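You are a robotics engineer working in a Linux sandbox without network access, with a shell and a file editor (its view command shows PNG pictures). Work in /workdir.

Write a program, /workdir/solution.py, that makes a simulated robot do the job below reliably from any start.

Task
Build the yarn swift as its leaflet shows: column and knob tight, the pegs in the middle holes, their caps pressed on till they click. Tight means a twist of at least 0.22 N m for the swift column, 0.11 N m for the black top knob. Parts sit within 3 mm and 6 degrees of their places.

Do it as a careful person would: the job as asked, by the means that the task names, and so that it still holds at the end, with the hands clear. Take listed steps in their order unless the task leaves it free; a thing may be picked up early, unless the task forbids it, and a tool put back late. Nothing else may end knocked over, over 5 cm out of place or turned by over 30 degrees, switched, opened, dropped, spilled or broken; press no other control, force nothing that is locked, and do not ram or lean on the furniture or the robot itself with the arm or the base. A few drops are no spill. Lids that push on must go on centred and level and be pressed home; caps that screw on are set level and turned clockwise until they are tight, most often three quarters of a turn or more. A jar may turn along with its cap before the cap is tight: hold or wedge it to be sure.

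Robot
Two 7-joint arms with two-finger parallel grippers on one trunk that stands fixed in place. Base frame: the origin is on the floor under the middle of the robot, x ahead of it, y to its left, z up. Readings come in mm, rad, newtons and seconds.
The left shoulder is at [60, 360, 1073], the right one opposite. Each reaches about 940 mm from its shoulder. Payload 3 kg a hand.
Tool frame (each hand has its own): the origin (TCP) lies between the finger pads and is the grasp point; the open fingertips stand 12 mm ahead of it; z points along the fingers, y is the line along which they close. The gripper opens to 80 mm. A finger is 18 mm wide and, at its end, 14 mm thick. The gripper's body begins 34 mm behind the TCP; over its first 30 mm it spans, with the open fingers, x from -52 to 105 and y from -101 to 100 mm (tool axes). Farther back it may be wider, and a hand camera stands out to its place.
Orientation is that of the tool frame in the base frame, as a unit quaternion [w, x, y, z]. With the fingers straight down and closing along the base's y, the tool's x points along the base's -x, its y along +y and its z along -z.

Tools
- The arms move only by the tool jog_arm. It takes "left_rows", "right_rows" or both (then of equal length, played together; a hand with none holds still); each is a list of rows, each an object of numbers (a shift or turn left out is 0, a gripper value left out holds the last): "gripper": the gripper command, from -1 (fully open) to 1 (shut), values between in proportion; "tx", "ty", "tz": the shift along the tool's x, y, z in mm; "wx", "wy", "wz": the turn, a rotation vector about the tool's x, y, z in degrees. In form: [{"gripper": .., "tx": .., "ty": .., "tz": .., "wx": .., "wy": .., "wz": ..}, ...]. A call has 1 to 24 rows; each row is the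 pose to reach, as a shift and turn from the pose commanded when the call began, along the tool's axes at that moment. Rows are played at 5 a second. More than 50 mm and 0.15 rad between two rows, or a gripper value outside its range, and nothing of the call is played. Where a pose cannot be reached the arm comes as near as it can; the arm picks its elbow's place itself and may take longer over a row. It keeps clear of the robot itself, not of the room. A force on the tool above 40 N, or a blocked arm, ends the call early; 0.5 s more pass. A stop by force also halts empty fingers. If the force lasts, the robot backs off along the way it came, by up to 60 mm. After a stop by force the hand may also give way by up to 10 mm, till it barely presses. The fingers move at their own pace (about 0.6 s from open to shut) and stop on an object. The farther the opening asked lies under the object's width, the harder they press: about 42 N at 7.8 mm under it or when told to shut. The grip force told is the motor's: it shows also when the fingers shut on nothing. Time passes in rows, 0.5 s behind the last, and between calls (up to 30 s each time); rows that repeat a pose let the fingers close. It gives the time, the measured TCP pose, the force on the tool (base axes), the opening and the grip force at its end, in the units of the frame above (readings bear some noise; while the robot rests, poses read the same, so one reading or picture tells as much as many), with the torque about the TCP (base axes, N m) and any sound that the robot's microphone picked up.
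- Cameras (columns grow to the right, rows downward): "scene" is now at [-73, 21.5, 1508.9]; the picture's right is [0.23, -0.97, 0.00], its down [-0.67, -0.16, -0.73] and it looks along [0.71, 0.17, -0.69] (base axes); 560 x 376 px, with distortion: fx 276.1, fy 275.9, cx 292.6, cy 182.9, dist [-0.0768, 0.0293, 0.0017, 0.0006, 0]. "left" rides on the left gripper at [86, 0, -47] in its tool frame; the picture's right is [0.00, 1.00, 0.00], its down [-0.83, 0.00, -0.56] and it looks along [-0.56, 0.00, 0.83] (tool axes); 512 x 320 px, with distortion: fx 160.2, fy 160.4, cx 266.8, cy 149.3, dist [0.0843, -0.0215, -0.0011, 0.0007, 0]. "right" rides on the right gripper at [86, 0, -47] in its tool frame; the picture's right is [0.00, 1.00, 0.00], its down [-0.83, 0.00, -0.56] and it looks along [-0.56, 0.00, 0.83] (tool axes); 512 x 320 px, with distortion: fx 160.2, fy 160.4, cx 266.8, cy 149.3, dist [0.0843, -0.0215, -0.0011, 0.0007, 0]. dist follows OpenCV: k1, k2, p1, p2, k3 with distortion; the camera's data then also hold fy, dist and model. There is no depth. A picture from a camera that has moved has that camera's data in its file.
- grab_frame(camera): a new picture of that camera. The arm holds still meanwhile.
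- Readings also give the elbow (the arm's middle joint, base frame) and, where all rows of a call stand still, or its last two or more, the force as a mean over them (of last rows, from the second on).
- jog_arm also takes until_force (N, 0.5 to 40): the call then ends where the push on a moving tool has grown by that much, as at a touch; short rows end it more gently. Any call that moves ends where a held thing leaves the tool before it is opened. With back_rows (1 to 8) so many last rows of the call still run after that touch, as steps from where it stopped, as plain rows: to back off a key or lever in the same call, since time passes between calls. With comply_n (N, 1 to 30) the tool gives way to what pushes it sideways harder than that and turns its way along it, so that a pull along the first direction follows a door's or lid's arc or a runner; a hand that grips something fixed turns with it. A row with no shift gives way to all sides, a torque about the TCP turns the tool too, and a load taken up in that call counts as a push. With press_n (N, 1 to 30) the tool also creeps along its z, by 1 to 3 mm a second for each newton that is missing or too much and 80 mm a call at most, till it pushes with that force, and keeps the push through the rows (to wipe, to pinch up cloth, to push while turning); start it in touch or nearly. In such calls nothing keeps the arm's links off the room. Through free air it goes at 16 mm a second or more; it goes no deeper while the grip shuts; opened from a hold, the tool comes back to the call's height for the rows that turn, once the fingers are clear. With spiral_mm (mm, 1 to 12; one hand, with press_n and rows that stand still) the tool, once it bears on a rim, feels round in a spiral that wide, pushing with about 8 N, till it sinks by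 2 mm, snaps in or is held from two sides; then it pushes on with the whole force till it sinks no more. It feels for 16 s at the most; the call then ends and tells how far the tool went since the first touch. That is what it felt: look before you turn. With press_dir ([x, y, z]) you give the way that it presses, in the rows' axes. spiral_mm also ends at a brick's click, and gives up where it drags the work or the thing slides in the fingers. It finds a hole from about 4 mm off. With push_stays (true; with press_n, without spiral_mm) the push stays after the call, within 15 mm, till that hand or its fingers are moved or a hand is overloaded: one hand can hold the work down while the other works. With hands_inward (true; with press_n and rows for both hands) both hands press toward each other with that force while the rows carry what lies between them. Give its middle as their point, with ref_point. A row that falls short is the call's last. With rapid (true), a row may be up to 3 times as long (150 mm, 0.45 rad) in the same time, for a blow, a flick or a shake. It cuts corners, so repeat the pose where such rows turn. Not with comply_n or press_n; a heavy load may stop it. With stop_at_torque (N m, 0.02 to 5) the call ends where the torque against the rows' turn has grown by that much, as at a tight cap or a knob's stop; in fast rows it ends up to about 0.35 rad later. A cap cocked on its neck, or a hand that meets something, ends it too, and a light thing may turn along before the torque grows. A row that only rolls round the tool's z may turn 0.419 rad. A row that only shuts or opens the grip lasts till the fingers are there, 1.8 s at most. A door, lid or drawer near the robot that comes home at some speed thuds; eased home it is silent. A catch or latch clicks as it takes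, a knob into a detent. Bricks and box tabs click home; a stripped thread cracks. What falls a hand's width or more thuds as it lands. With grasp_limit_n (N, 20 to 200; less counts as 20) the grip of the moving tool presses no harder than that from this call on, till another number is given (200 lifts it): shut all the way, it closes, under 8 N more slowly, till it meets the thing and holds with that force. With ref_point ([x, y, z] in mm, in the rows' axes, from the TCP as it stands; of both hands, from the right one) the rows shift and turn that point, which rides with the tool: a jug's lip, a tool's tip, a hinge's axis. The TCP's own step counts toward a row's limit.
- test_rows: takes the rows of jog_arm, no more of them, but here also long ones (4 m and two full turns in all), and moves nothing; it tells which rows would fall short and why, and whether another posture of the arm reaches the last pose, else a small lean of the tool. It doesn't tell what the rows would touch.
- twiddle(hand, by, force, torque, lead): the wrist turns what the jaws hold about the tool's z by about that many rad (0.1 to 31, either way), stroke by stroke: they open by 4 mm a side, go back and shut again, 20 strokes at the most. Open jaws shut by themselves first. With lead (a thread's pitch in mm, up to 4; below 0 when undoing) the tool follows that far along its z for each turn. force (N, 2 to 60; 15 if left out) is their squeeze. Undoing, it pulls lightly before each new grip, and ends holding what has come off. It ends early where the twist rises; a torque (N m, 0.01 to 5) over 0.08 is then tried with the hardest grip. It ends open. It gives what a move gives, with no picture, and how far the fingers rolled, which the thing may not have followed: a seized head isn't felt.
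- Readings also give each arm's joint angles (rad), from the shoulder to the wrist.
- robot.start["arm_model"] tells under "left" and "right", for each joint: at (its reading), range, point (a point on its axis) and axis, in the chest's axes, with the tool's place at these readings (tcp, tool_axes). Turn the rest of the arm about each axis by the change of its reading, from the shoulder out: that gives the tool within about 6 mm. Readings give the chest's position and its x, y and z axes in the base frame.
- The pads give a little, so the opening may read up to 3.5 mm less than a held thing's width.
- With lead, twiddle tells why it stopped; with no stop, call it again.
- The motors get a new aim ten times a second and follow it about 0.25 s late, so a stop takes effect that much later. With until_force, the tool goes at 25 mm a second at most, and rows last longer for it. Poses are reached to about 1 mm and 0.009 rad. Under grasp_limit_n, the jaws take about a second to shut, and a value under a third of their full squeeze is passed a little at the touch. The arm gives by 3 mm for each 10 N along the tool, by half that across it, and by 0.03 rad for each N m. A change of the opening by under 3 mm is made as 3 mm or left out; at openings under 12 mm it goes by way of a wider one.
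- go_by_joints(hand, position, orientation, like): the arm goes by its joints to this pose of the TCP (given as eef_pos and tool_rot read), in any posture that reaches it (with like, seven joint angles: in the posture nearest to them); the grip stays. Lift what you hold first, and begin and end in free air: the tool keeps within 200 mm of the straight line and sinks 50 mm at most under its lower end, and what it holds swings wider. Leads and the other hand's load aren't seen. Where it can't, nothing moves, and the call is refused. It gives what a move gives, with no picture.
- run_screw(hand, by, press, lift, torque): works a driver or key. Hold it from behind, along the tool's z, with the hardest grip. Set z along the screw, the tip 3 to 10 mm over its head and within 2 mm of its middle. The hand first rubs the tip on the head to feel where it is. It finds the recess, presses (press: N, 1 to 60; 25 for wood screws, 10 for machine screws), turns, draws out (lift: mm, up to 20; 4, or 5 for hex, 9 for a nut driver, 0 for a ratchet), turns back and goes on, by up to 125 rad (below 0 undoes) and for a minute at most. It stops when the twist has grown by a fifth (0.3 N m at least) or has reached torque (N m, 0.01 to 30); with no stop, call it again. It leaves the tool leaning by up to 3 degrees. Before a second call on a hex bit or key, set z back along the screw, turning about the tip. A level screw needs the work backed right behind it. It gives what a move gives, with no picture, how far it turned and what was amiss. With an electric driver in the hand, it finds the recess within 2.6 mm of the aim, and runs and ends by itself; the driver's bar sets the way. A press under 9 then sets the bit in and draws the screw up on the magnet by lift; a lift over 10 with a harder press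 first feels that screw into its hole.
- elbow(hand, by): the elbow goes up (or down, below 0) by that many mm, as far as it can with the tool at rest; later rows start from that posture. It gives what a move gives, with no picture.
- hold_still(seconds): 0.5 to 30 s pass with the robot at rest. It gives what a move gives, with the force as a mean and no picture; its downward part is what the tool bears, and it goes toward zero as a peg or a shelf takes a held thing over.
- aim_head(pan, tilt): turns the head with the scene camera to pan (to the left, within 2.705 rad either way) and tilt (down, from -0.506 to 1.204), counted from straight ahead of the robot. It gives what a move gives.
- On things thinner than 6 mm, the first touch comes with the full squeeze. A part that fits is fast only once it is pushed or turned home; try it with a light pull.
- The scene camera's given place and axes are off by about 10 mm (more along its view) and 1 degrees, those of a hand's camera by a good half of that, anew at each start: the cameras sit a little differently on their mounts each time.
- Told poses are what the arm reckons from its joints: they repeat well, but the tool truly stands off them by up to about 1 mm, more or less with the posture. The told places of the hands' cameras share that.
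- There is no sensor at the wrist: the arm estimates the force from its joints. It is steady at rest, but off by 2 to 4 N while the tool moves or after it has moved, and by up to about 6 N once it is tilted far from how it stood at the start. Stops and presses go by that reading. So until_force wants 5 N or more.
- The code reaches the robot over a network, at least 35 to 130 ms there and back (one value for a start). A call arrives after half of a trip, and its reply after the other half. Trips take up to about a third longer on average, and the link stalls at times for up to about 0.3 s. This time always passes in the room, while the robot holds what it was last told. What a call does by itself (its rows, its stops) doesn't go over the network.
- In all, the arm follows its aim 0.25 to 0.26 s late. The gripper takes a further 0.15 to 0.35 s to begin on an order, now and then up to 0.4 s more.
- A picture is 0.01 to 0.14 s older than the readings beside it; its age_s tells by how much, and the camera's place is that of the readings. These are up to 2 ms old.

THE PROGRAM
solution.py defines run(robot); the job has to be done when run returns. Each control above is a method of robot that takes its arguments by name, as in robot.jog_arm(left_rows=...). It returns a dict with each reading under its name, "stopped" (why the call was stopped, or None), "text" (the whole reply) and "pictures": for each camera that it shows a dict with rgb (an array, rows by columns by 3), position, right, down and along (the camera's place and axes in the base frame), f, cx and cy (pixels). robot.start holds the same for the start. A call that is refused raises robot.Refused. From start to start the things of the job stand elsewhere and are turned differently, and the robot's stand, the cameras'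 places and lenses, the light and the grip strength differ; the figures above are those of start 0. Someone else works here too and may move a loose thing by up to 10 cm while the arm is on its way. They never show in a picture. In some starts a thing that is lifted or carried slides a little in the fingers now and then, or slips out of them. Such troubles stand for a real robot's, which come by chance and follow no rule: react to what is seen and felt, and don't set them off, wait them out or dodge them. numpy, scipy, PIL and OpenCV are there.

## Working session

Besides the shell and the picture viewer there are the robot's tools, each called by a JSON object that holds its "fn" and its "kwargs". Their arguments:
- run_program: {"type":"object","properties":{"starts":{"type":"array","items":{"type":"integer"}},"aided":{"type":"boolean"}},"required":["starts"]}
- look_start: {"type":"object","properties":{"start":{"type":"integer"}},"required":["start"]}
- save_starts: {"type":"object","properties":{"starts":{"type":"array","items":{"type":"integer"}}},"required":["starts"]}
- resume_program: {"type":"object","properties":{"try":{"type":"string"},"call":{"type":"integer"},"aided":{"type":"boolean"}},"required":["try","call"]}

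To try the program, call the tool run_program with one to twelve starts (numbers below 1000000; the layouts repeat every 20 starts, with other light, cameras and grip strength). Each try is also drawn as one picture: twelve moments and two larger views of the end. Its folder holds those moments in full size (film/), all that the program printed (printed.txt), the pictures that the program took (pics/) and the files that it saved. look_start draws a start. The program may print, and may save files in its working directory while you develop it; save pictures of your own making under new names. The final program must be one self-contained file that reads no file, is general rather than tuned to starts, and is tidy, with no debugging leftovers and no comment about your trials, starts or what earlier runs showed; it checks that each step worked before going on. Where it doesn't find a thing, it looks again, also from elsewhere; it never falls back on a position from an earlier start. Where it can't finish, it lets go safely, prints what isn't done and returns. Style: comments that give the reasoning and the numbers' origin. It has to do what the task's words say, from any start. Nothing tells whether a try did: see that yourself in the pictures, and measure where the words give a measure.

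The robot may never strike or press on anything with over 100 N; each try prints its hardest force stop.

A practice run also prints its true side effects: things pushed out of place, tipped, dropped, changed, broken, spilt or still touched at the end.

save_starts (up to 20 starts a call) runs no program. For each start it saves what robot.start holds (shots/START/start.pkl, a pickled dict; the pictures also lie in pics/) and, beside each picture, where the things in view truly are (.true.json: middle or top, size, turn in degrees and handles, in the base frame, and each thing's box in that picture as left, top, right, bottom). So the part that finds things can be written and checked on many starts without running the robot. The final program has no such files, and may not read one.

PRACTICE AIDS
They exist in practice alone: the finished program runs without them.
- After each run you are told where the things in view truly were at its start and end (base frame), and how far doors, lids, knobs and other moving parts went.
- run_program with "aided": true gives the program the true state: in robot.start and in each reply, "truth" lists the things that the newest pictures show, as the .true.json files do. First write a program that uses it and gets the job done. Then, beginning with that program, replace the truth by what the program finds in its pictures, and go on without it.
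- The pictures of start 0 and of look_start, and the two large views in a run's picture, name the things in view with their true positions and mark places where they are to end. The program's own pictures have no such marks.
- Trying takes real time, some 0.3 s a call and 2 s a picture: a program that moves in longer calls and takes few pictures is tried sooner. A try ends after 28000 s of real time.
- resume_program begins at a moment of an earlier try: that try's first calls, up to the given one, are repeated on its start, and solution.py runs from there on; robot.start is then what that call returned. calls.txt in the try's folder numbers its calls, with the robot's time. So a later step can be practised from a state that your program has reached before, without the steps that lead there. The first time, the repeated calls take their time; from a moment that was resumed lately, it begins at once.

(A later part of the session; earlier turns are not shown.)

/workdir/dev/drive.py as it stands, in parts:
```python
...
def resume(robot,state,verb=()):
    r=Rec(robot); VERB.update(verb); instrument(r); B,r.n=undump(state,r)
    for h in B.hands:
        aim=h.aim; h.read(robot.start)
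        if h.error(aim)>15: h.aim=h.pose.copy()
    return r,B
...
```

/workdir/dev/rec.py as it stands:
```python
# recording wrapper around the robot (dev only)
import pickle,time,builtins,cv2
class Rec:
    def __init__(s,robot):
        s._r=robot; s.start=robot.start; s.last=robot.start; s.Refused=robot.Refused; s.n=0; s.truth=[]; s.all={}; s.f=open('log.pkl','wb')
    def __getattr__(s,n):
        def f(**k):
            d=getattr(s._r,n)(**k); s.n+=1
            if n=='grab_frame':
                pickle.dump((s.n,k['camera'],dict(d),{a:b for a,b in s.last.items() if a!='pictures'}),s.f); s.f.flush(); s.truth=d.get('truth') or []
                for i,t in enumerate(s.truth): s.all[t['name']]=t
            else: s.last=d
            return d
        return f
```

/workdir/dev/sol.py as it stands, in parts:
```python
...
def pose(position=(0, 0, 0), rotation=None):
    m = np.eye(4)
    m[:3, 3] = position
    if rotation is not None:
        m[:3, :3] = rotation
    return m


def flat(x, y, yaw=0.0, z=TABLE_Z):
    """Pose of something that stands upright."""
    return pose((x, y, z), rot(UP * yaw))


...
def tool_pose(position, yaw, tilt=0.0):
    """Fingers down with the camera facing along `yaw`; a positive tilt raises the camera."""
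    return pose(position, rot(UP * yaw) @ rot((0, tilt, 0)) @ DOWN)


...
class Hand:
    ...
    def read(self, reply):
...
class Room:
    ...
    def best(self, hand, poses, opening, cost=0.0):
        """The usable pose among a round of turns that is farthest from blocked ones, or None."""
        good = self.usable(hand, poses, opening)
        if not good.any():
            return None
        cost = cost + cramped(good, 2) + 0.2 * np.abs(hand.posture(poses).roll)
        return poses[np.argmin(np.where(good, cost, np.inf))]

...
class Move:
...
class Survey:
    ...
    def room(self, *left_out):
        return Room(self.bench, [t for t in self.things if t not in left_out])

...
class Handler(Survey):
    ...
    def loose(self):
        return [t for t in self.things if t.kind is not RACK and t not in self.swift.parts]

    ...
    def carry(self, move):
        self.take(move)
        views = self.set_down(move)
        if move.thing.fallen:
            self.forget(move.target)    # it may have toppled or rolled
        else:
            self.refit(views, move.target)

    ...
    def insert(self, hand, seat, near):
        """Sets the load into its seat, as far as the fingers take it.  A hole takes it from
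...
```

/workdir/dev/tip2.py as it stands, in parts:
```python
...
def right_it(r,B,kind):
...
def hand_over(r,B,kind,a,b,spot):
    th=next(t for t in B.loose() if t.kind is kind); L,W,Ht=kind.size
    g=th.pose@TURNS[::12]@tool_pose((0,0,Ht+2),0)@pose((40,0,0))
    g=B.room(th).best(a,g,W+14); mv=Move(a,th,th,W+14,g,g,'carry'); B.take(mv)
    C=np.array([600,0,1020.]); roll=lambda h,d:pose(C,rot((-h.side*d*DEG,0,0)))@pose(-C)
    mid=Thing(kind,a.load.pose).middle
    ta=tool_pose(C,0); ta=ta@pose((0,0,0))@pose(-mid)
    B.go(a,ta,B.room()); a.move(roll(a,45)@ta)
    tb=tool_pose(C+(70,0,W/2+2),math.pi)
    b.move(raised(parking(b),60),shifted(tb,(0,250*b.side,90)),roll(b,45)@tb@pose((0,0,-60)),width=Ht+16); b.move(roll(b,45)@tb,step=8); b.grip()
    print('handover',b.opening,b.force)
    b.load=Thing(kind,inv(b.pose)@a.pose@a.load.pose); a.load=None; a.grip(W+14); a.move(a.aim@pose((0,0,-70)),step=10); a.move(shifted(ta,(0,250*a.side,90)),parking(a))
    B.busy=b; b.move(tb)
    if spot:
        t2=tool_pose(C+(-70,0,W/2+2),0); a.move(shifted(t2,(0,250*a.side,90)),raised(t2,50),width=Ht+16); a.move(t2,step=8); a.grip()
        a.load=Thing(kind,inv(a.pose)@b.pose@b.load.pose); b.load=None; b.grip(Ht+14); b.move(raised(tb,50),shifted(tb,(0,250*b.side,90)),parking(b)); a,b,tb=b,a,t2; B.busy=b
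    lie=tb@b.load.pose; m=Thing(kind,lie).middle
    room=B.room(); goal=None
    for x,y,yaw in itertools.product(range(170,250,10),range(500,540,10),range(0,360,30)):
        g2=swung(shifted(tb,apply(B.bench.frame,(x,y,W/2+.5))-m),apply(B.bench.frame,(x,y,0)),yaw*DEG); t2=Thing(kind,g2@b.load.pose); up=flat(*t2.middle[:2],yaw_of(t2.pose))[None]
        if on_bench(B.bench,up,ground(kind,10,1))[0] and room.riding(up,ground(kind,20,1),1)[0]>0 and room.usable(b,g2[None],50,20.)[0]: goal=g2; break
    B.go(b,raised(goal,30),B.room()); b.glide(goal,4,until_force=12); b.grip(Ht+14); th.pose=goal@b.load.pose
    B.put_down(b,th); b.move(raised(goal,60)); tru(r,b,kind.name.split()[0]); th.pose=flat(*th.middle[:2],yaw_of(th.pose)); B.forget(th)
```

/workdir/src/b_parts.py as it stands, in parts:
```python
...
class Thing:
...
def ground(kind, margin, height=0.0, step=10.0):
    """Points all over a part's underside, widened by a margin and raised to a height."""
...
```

```bash
cd /workdir; cat runs/051*/out.txt | cut -c1-200
```

```text
   refit pale  d[-0.3 0.3 0.0] y-0.3 0.92*0.96/147
   refit pale  d[0.5 0.6 0.0] y-0.3 0.81*0.91/199
   load pale  d[-0.4 0.1 0.1] y-0.2 in hand [-39.3 0.2 21.2] 0.77*0.79/177
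handover 19.6 [ 2.7 -0.2  3.7]
```

```bash
cd /workdir; python - <<'EOF'
s=open('dev/tip2.py').read()
a=s.index("        t2=tool_pose(C+(-70"); b=s.index("\n    lie=tb@")
s=s[:a]+"""        cf=next(t for t in B.loose() if t.kind is CROSS_FOOT); rm=B.room(cf)
        g=rm.best(a,cf.pose@TURNS[::12]@tool_pose((0,0,13),0),50); tg=Thing(CROSS_FOOT,B.bench.frame@flat(170,520,0,0))
        B.carry(Move(a,cf,tg,50,g,rm.best(a,tg.pose@TURNS[::12]@inv(cf.pose)@g,50),'carry'))"""+s[b:]
s=s.replace("range(170,250,10),range(500,540,10),range(0,360,30)","range(50,250,20),range(150,450,20),range(0,360,15)").replace("ground(kind,20,1),1)[0]>0","ground(kind,12,1),1)[0]>0")
open('dev/tip2.py','w').write(s)
EOF
cat > solution.py <<'EOF'
import sys
sys.path.insert(0,'/workdir/dev')
from tip2 import *
def run(robot):
    r,B=resume(robot,'/workdir/runs/040_start194/state_35.pkl',('fit','feel'))
    L,R=B.hands
    for k in range(2):
        hand_over(r,B,PALE_ARM,L,R,k==0); right_it(r,B,PALE_ARM)
EOF
```

```text
(no output)
```

{"fn": "resume_program", "kwargs": {"try": "040_start194", "call": 35, "aided": true}}

```text
start 194: the program crashed; ended at 142 s after 40 calls; force stops 0; side effects: ys arm0 is still touched; picture: runs/052_start194/film.png
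truly, at the start (base frame, mm): studded swift foot middle [740.0, 38.0, 762.0], turned 159.0 degrees; cross foot middle [563.0, 99.0, 756.0], turned 96.0 degrees; white bearing ring middle [784.0, 264.0, 748.0], turned 57.0 degrees; brass washer middle [590.0, 260.0, 747.0], turned 78.0 degrees; pale swift arm middle [707.0, 343.0, 755.0], turned 1.0 degrees; dark swift arm middle [799.0, 437.0, 755.0], turned -175.0 degrees; skein peg middle [582.0, -57.0, 791.0], turned -90.0 degrees; skein peg middle [624.0, -57.0, 791.0], turned -90.0 degrees; skein peg middle [666.0, -57.0, 791.0], turned -90.0 degrees; skein peg middle [708.0, -57.0, 791.0], turned -90.0 degrees; swift column middle [818.0, 134.0, 785.0], turned -105.0 degrees; black top knob middle [729.0, -135.0, 757.0], turned 91.0 degrees; green peg cap middle [569.0, -120.0, 754.0], turned 160.0 degrees; green peg cap middle [640.0, -139.0, 754.0], turned 4.0 degrees; green peg cap middle [843.0, -108.0, 754.0], turned 130.0 degrees; green peg cap middle [777.0, -88.0, 754.0], turned 61.0 degrees
truly, at the end (base frame, mm): studded swift foot middle [740.0, 38.0, 762.0], turned 159.0 degrees; cross foot middle [685.0, 344.0, 756.0], turned 180.0 degrees; white bearing ring middle [784.0, 264.0, 748.0], turned 57.0 degrees; brass washer middle [590.0, 260.0, 747.0], turned 78.0 degrees; pale swift arm middle [429.0, -470.0, 1026.0], turned -180.0 degrees; dark swift arm middle [799.0, 437.0, 755.0], turned -175.0 degrees; skein peg middle [582.0, -57.0, 791.0], turned -90.0 degrees; skein peg middle [624.0, -57.0, 791.0], turned -90.0 degrees; skein peg middle [666.0, -57.0, 791.0], turned -90.0 degrees; skein peg middle [708.0, -57.0, 791.0], turned -90.0 degrees; swift column middle [818.0, 134.0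, 785.0], turned -105.0 degrees; black top knob middle [729.0, -135.0, 757.0], turned 91.0 degrees; green peg cap middle [569.0, -120.0, 754.0], turned 160.0 degrees; green peg cap middle [640.0, -139.0, 754.0], turned 4.0 degrees; green peg cap middle [843.0, -108.0, 754.0], turned 130.0 degrees; green peg cap middle [777.0, -88.0, 754.0], turned 61.0 degrees
Traceback (most recent call last):
  File "solution.py", line 8, in run
    hand_over(r,B,PALE_ARM,L,R,k==0); right_it(r,B,PALE_ARM)
    ~~~~~~~~~^^^^^^^^^^^^^^^^^^^^^^^
  File "/workdir/dev/tip2.py", line 86, in hand_over
    B.go(b,raised(goal,30),B.room()); b.glide(goal,4,until_force=12); b.grip(Ht+14); th.pose=goal@b.load.pose
           ~~~~~~^^^^^^^^^
  File "/workdir/dev/sol.py", line 92, in raised
    return shifted(m, UP * height)
  File "/workdir/dev/sol.py", line 88, in shifted
    return pose(shift) @ m
           ~~~~~~~~~~~~^~~
ValueError: matmul: Input operand 1 does not have enough dimensions (has 0, gufunc core with signature (n?,k),(k,m?)->(n?,m?) requires 1)
```

```bash
cd /workdir; cat runs/052*/out.txt | cut -c1-200
```

```text
   refit pale  d[-0.3 0.3 0.0] y-0.3 0.92*0.96/147
   refit pale  d[0.2 0.6 0.0] y-0.3 0.83*0.92/200
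   load pale  d[-0.1 -0.0 0.3] y-0.3 in hand [-39.7 0.2 21.6] 0.78*0.78/177
handover 19.6 [3.3 0.6 4.2]
#57 t=114 l carry cross foot t0 47,274>169,520
   refit cross d[0.0 -0.0 0.0] y0.5 0.88*0.90/80
   refit cross d[0.1 -0.2 0.0] y0.5 0.86*0.80/125
   load cross d[0.4 0.2 0.1] y0.4 in hand [0.4 0.2 13.1] 0.76*0.81/114
   load cross d[-0.7 0.1 1.2] y-0.1 in hand [0.4 0.2 13.1] 0.76*0.82/114
     glide z 13.0 lag -0.4 F[-0.7 1.0 1.3] op 35.8 
   refit cross d[0.5 -0.0 0.0] y-0.1 0.86*0.91/122
```

```bash
cd /workdir; ls dev src; wc -l src/*.py; cat dev/stub_drops.py; cat dev/drive.py
```

```text
dev:
__pycache__
build.sh
cal.pkl
cal0.py
cal6.pkl
col.pkl
cols.pkl
corners.pkl
corners.py
cv.sh
drive.py
e1.py
e2.py
e3.py
e4.py
e5.py
e6.py
e7.py
ed.py
ev.pkl
far.py
held.pkl
lay.py
lay0.pkl
lay1.pkl
lay10.pkl
lay11.pkl
lay12.pkl
lay13.pkl
lay14.pkl
lay15.pkl
lay16.pkl
lay17.pkl
lay18.pkl
lay19.pkl
lay2.pkl
lay3.pkl
lay4.pkl
lay5.pkl
lay6.pkl
lay7.pkl
lay8.pkl
lay9.pkl
lint.py
loads.pkl
logv.py
m2.py
m3.py
meas.py
mk_held.py
mk_sv.py
mont.py
nb.py
nb2.py
o.sh
o0.txt
o1.txt
party.py
pl.sh
plan_all.py
reach.py
rec.py
sol.py
src_035
src_038b
src_040
stub_drops.py
sum.sh
sv
t.py
t1.py
t2.py
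t3.py
t4.py
t5.py
t6.py
t7.py
t_all.py
t_b2.py
t_bench.py
t_bf.py
t_cal.py
t_col.py
t_col2.py
t_col3.py
t_col4.py
t_cov.py
t_dbg.py
t_far.py
t_far2.py
t_find.py
t_ft.py
t_h2.py
t_h3.py
t_h3f.py
t_h4.py
t_h5.py
t_h6.py
t_held.py
t_hold.py
t_ld.py
t_lean.py
t_loads.py
t_mr.py
t_mv.py
t_nb.py
t_noway.py
t_pg.py
t_plan.py
t_prof.py
t_room.py
t_run.py
t_s2.py
t_s3.py
t_sl.py
t_sl2.py
t_sv.py
t_table.py
t_tip.py
t_why.py
t_x.py
tip2.py
tiptest.py
truth.py
v0.py
vt.py
x2.py
xlib.py

src:
a_head.py
b_parts.py
c_view.py
d_fit.py
e_table.py
f_find.py
g_arm.py
h_room.py
i_plan.py
j_swift.py
k_survey.py
l_skills.py
m_build.py
n_run.py
   111 src/a_head.py
   186 src/b_parts.py
   134 src/c_view.py
   190 src/d_fit.py
    58 src/e_table.py
   214 src/f_find.py
   242 src/g_arm.py
   182 src/h_room.py
   515 src/i_plan.py
   109 src/j_swift.py
   177 src/k_survey.py
   282 src/l_skills.py
   249 src/m_build.py
   206 src/n_run.py
  2855 total
import sys,os,numpy as np
sys.path.insert(0,'/workdir/dev')
from drive import drive
def run(robot):
    rng=np.random.default_rng(int(os.getcwd().split('start')[-1]))
    drive(robot, verb=('fit','feel'), drops=[('peg',4,rng.uniform(0,1)),('green cap',4,rng.uniform(0,1))], troubles=8)
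# dev driver: runs the real Builder with logging, state dumps and truth comparisons
import resource,sys,os,time,pickle,traceback,io
sys.path.insert(0,'/workdir/dev')
from vt import *
import sol
from rec import Rec
from xlib import print
KINDS={k.name:k for k in [*KN.values(),RACK,LEAFLET,BENCH,UNSEEN]}
class P(pickle.Pickler):
    def persistent_id(s,o):
        if isinstance(o,Kind): return o.name
        if isinstance(o,Rec): return 'robot'
def dump(o,f): 
    with open(f,'wb') as h: P(h).dump(o)
def undump(f,r=None):
    class U(pickle.Unpickler):
        def persistent_load(s,i): return r if i=='robot' else KINDS[i]
    return U(open(f,'rb')).load()
def f1(v): return '['+' '.join('%.1f'%x for x in v)+']'
def truth_of(r,kind,place):
    T=[t for t in r.truth or [] if KN.get(t['name'].split()[0]) is kind]
    if not T: return None
    t=min(T,key=lambda t:math.dist(t['centre'][:2],place[:2]))
    return t
def cmp(r,th):
    t=truth_of(r,th.kind,th.place)
    if t is None: return th.kind.name[:5]+' -'
    c=apply(th.pose,(0,0,th.kind.size[2]/2))
    s='%s d%s'%(th.kind.name[:5],f1([c[0]-t['centre'][0],c[1]-t['centre'][1],th.place[2]-t['foot_top_z'][0]]))
    if th.kind.is_bar: s+=' y%.1f'%(wrap(yaw_of(th.pose)-t['yaw']*DEG,math.pi)/DEG)
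    if t['tilt'] or tilt_of(th.pose)>DEG: s+=' t%.0f/%s'%(tilt_of(th.pose)/DEG,t['tilt'])
    return s
def show(B,m):
    f=lambda p:'%d,%d'%tuple((inv(B.frame)@p)[:2,3])
    return '%s %s %s t%d %s>%s'%(m.hand.name[0],m.how,m.thing.kind.name,round(180-tilt_of(m.start)/DEG),f(m.thing.pose),f(m.target.pose if m.target else m.end))
def wrapm(cls,name,before=None,after=None):
    f=getattr(cls,name)
    def g(s,*a,**k):
        if before: before(s,*a,**k)
        out=f(s,*a,**k)
        if after: after(s,out,*a,**k)
        return out
    setattr(cls,name,g)
VERB=set()
def tilted(r): return [(t['name'],t['centre'],t['tilt']) for t in r.all.values() if t['tilt']>3]
def instrument(r):
    sol.print=print
    for n in ('mount','carry','drag','lift'): wrapm(Builder,n,before=lambda s,m:print('#%d t=%.0f'%(r.n,r.last['time_s']),show(s.bench,m)))
    wrapm(Builder,'finish',before=lambda s,p:print('#%d t=%.0f finish'%(r.n,r.last['time_s']),p.kind.name))
    def sup(s,v,t):
        e=Evidence(v,t,s.scene()); return '%.2f*%.2f/%d'%(e.edges,e.colour,e.seen)
    wrapm(Builder,'refit',after=lambda s,o,v,t,*a:'fit' in VERB and print('   refit',cmp(r,t),sup(s,v,t)))
    wrapm(Builder,'refit_swift',after=lambda s,o,v,*k:'fit' in VERB and print('   swift',' '.join(cmp(r,t)+' '+sup(s,v,t) for t in (k or s.swift.built()[:1]+s.swift.built()[1:][-2:])),'LEANING' if s.swift.leaning else ''))
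    def lal(s,v,h,**k):
        t=v.load[0]; 'fit' in VERB and print('   load',cmp(r,t),'in hand',f1(h.load.pose[:3,3]),sup(s,[v],t))
    wrapm(Builder,'look_at_load',after=lal)
    def lu(s,c,h,seat,near):
        b=s.swift.bearer[seat]; v=Thing(h.load.kind,h.pose@h.load.pose)
        a,t=truth_of(r,v.kind,v.place),truth_of(r,(b if b.kind in(PEG,PALE_ARM,DARK_ARM,STUDDED_FOOT) and seat.kind is not DARK_ARM else s.swift.part(COLUMN)).kind,b.place)
        if a and t:
            goal=np.array(t['centre'][:2])
            if seat.kind is PEG:
                d=heading(t['yaw']*DEG)[:2]; goal=goal+115*d*np.sign(d@(seat.place[:2]-goal))
            e=np.r_[np.array(a['centre'][:2])+(c[:2,3]-h.pose[:2,3])-goal,0]
            print('   aim error (tool xy)',f1((e@c[:3,:3])[:2]),'tilts',a['tilt'],t['tilt'],'seat tilt %.1f'%(tilt_of(seat.pose)/DEG))
    wrapm(Builder,'line_up',after=lu)
    wrapm(Hand,'glide',after=lambda s,o,g,st,**k:'feel' in VERB and (s.load or s.opening<18 or s.lag()>1) and print('     glide z %.1f lag %.1f F%s op %.1f'%(s.pose[2,3]-745,s.lag(),f1(s.force),s.opening),(s.stopped or '')[:30]))
    wrapm(Builder,'feel_in',before=lambda s,*a:setattr(s,'_n',r.n),after=lambda s,o,h,c,d,se:print('   feel_in',o,'searches',r.n-s._n-1-len(d)))
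    wrapm(Hand,'mean_twist',after=lambda s,o,*a:print('     mean twist %.3f gf %.0f'%(o,r.last[s.name+'_grip_force'])))
    wrapm(Builder,'tighten_knob',before=lambda s,*a:setattr(s,'_n',r.n),after=lambda s,o,h,k:print('   knob',o,'steps',(r.n-s._n-10)//2,cmp(r,k),cmp(r,s.swift.foot),'feet %.1f askew %.1f'%(yaw_of(inv(s.swift.site)@s.swift.foot.pose)/DEG,s.swift.askew()/DEG)))
    wrapm(Hand,'press',after=lambda s,o,*a:print('     pressed',o,f1(s.force),'z %.1f'%(s.pose[2,3]-745),s.stopped or ''))
    def snd(s,o,*a,**k):
        L=[l for l in r.last['text'].split('\n') if 'heard' in l or 'left the' in l or 'slid' in l or 'slip' in l]
        if L or (s.stopped and 'as much as' not in s.stopped): print('     !#%d'%r.n,(s.stopped or '')[:90],[l[:40] for l in L],'z %.0f op %.1f'%(s.pose[2,3]-745,s.opening))
    wrapm(Hand,'send',after=snd)
    wrapm(Builder,'prepare',after=lambda B,o:print('prepared cpu %.0f'%time.process_time(),len(B.things),'things; site',f1([*(inv(B.bench.frame)@B.swift.site)[:2,3],yaw_of(inv(B.bench.frame)@B.swift.site)/DEG])))
    def sk(B,o,v,kind,*a):
        t=B.things[-1]; print('   #%d seek'%r.n,kind.name,'->',len(B.things)>B._c and (cmp(r,t),f1(apply(inv(B.bench.frame),t.middle)),'fallen' if t.fallen else '',t in B.swift.parts,sup(B,nearest_views(v,t),t)))
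    wrapm(Builder,'seek',before=lambda B,*a:setattr(B,'_c',len(B.things)),after=sk)
    wrapm(Builder,'take_stock',after=lambda B,o:print('   #%d stock; missing'%r.n,[k.name for k in B.missing(KIT)],'| tilted:',tilted(r)))
    wrapm(Builder,'inspect',after=lambda B,o:print('   inspected askew %.1f'%(B.swift.askew()/DEG),[cmp(r,p) for p in B.swift.parts if p.kind is PEG]))
    step=Builder.step
    def st(B):
        dump((B,r.n),'state_%d.pkl'%r.n)
        try: step(B)
        except Exception as e:
            print('#%d TROUBLE'%r.n,repr(e)[:150],'@',[f.name for f in traceback.extract_tb(e.__traceback__) if f.name not in('g','st')][1:]); dump((B,r.n),'trouble_%d.pkl'%r.n)
            if not isinstance(e,Trouble): print(traceback.format_exc()[-900:])
            raise
    Builder.step=st
def dropper(r,drops,by_seat=False):
    """opens the fingers in the middle of a loaded move; drops = list of (kind name, nth take of that kind, fraction)"""
    takes={}
    def count(B,o,m):
        k=m.thing.kind; takes[k.name]=takes.get(k.name,0)+1
        if by_seat: takes[k.name]=(m.how=='mount')*(1+sum(p.kind is k for p in B.swift.built()))
    wrapm(Builder,'take',after=count)
    send=Hand.send
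    def s2(h,rows,**o):
        for d in drops:
            far=math.hypot(rows[-1].get('tx',0),rows[-1].get('ty',0))
            if h.load and h.load.kind.name==d[0] and takes.get(d[0])==d[1] and far>55 and len(rows)>3:
                drops.remove(d); k=int(d[2]*(len(rows)-3)); rows=[dict(x) for x in rows[:k+4]]; rows[k]['gripper']=1-(h.load.kind.grip_width+8)/40
                send(h,rows,**o); print('   DROP',d,'z %.0f'%(h.pose[2,3]-745)); h.stopped='dropped for the test'; return
        send(h,rows,**o)
    Hand.send=s2
def drive(robot,verb=(),drops=None,troubles=6,until=None):
    r=Rec(robot); VERB.update(verb); instrument(r); sol.MOST_TROUBLES=troubles
    if drops: dropper(r,drops,True)
    if until:
        step=Builder.step
        def st(B):
            step(B); B.done=B.done or until(B)
        Builder.step=st
    try: sol.run(r)
    except Exception: print('#%d'%r.n,traceback.format_exc()[-600:])
    print('END #%d t=%.0f cpu %.0f mem %d'%(r.n,r.last['time_s'],time.process_time(),resource.getrusage(0).ru_maxrss//1024))
def resume(robot,state,verb=()):
    r=Rec(robot); VERB.update(verb); instrument(r); B,r.n=undump(state,r)
    for h in B.hands:
        aim=h.aim; h.read(robot.start)
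        if h.error(aim)>15: h.aim=h.pose.copy()
    return r,B
def tru(r,h,*names):
    h.look()
    for t in r.truth:
        if any(n in t['name'] for n in names): print('    T',t['name'],t['centre'],t['yaw'],t['tilt'],t['foot_top_z'])
```

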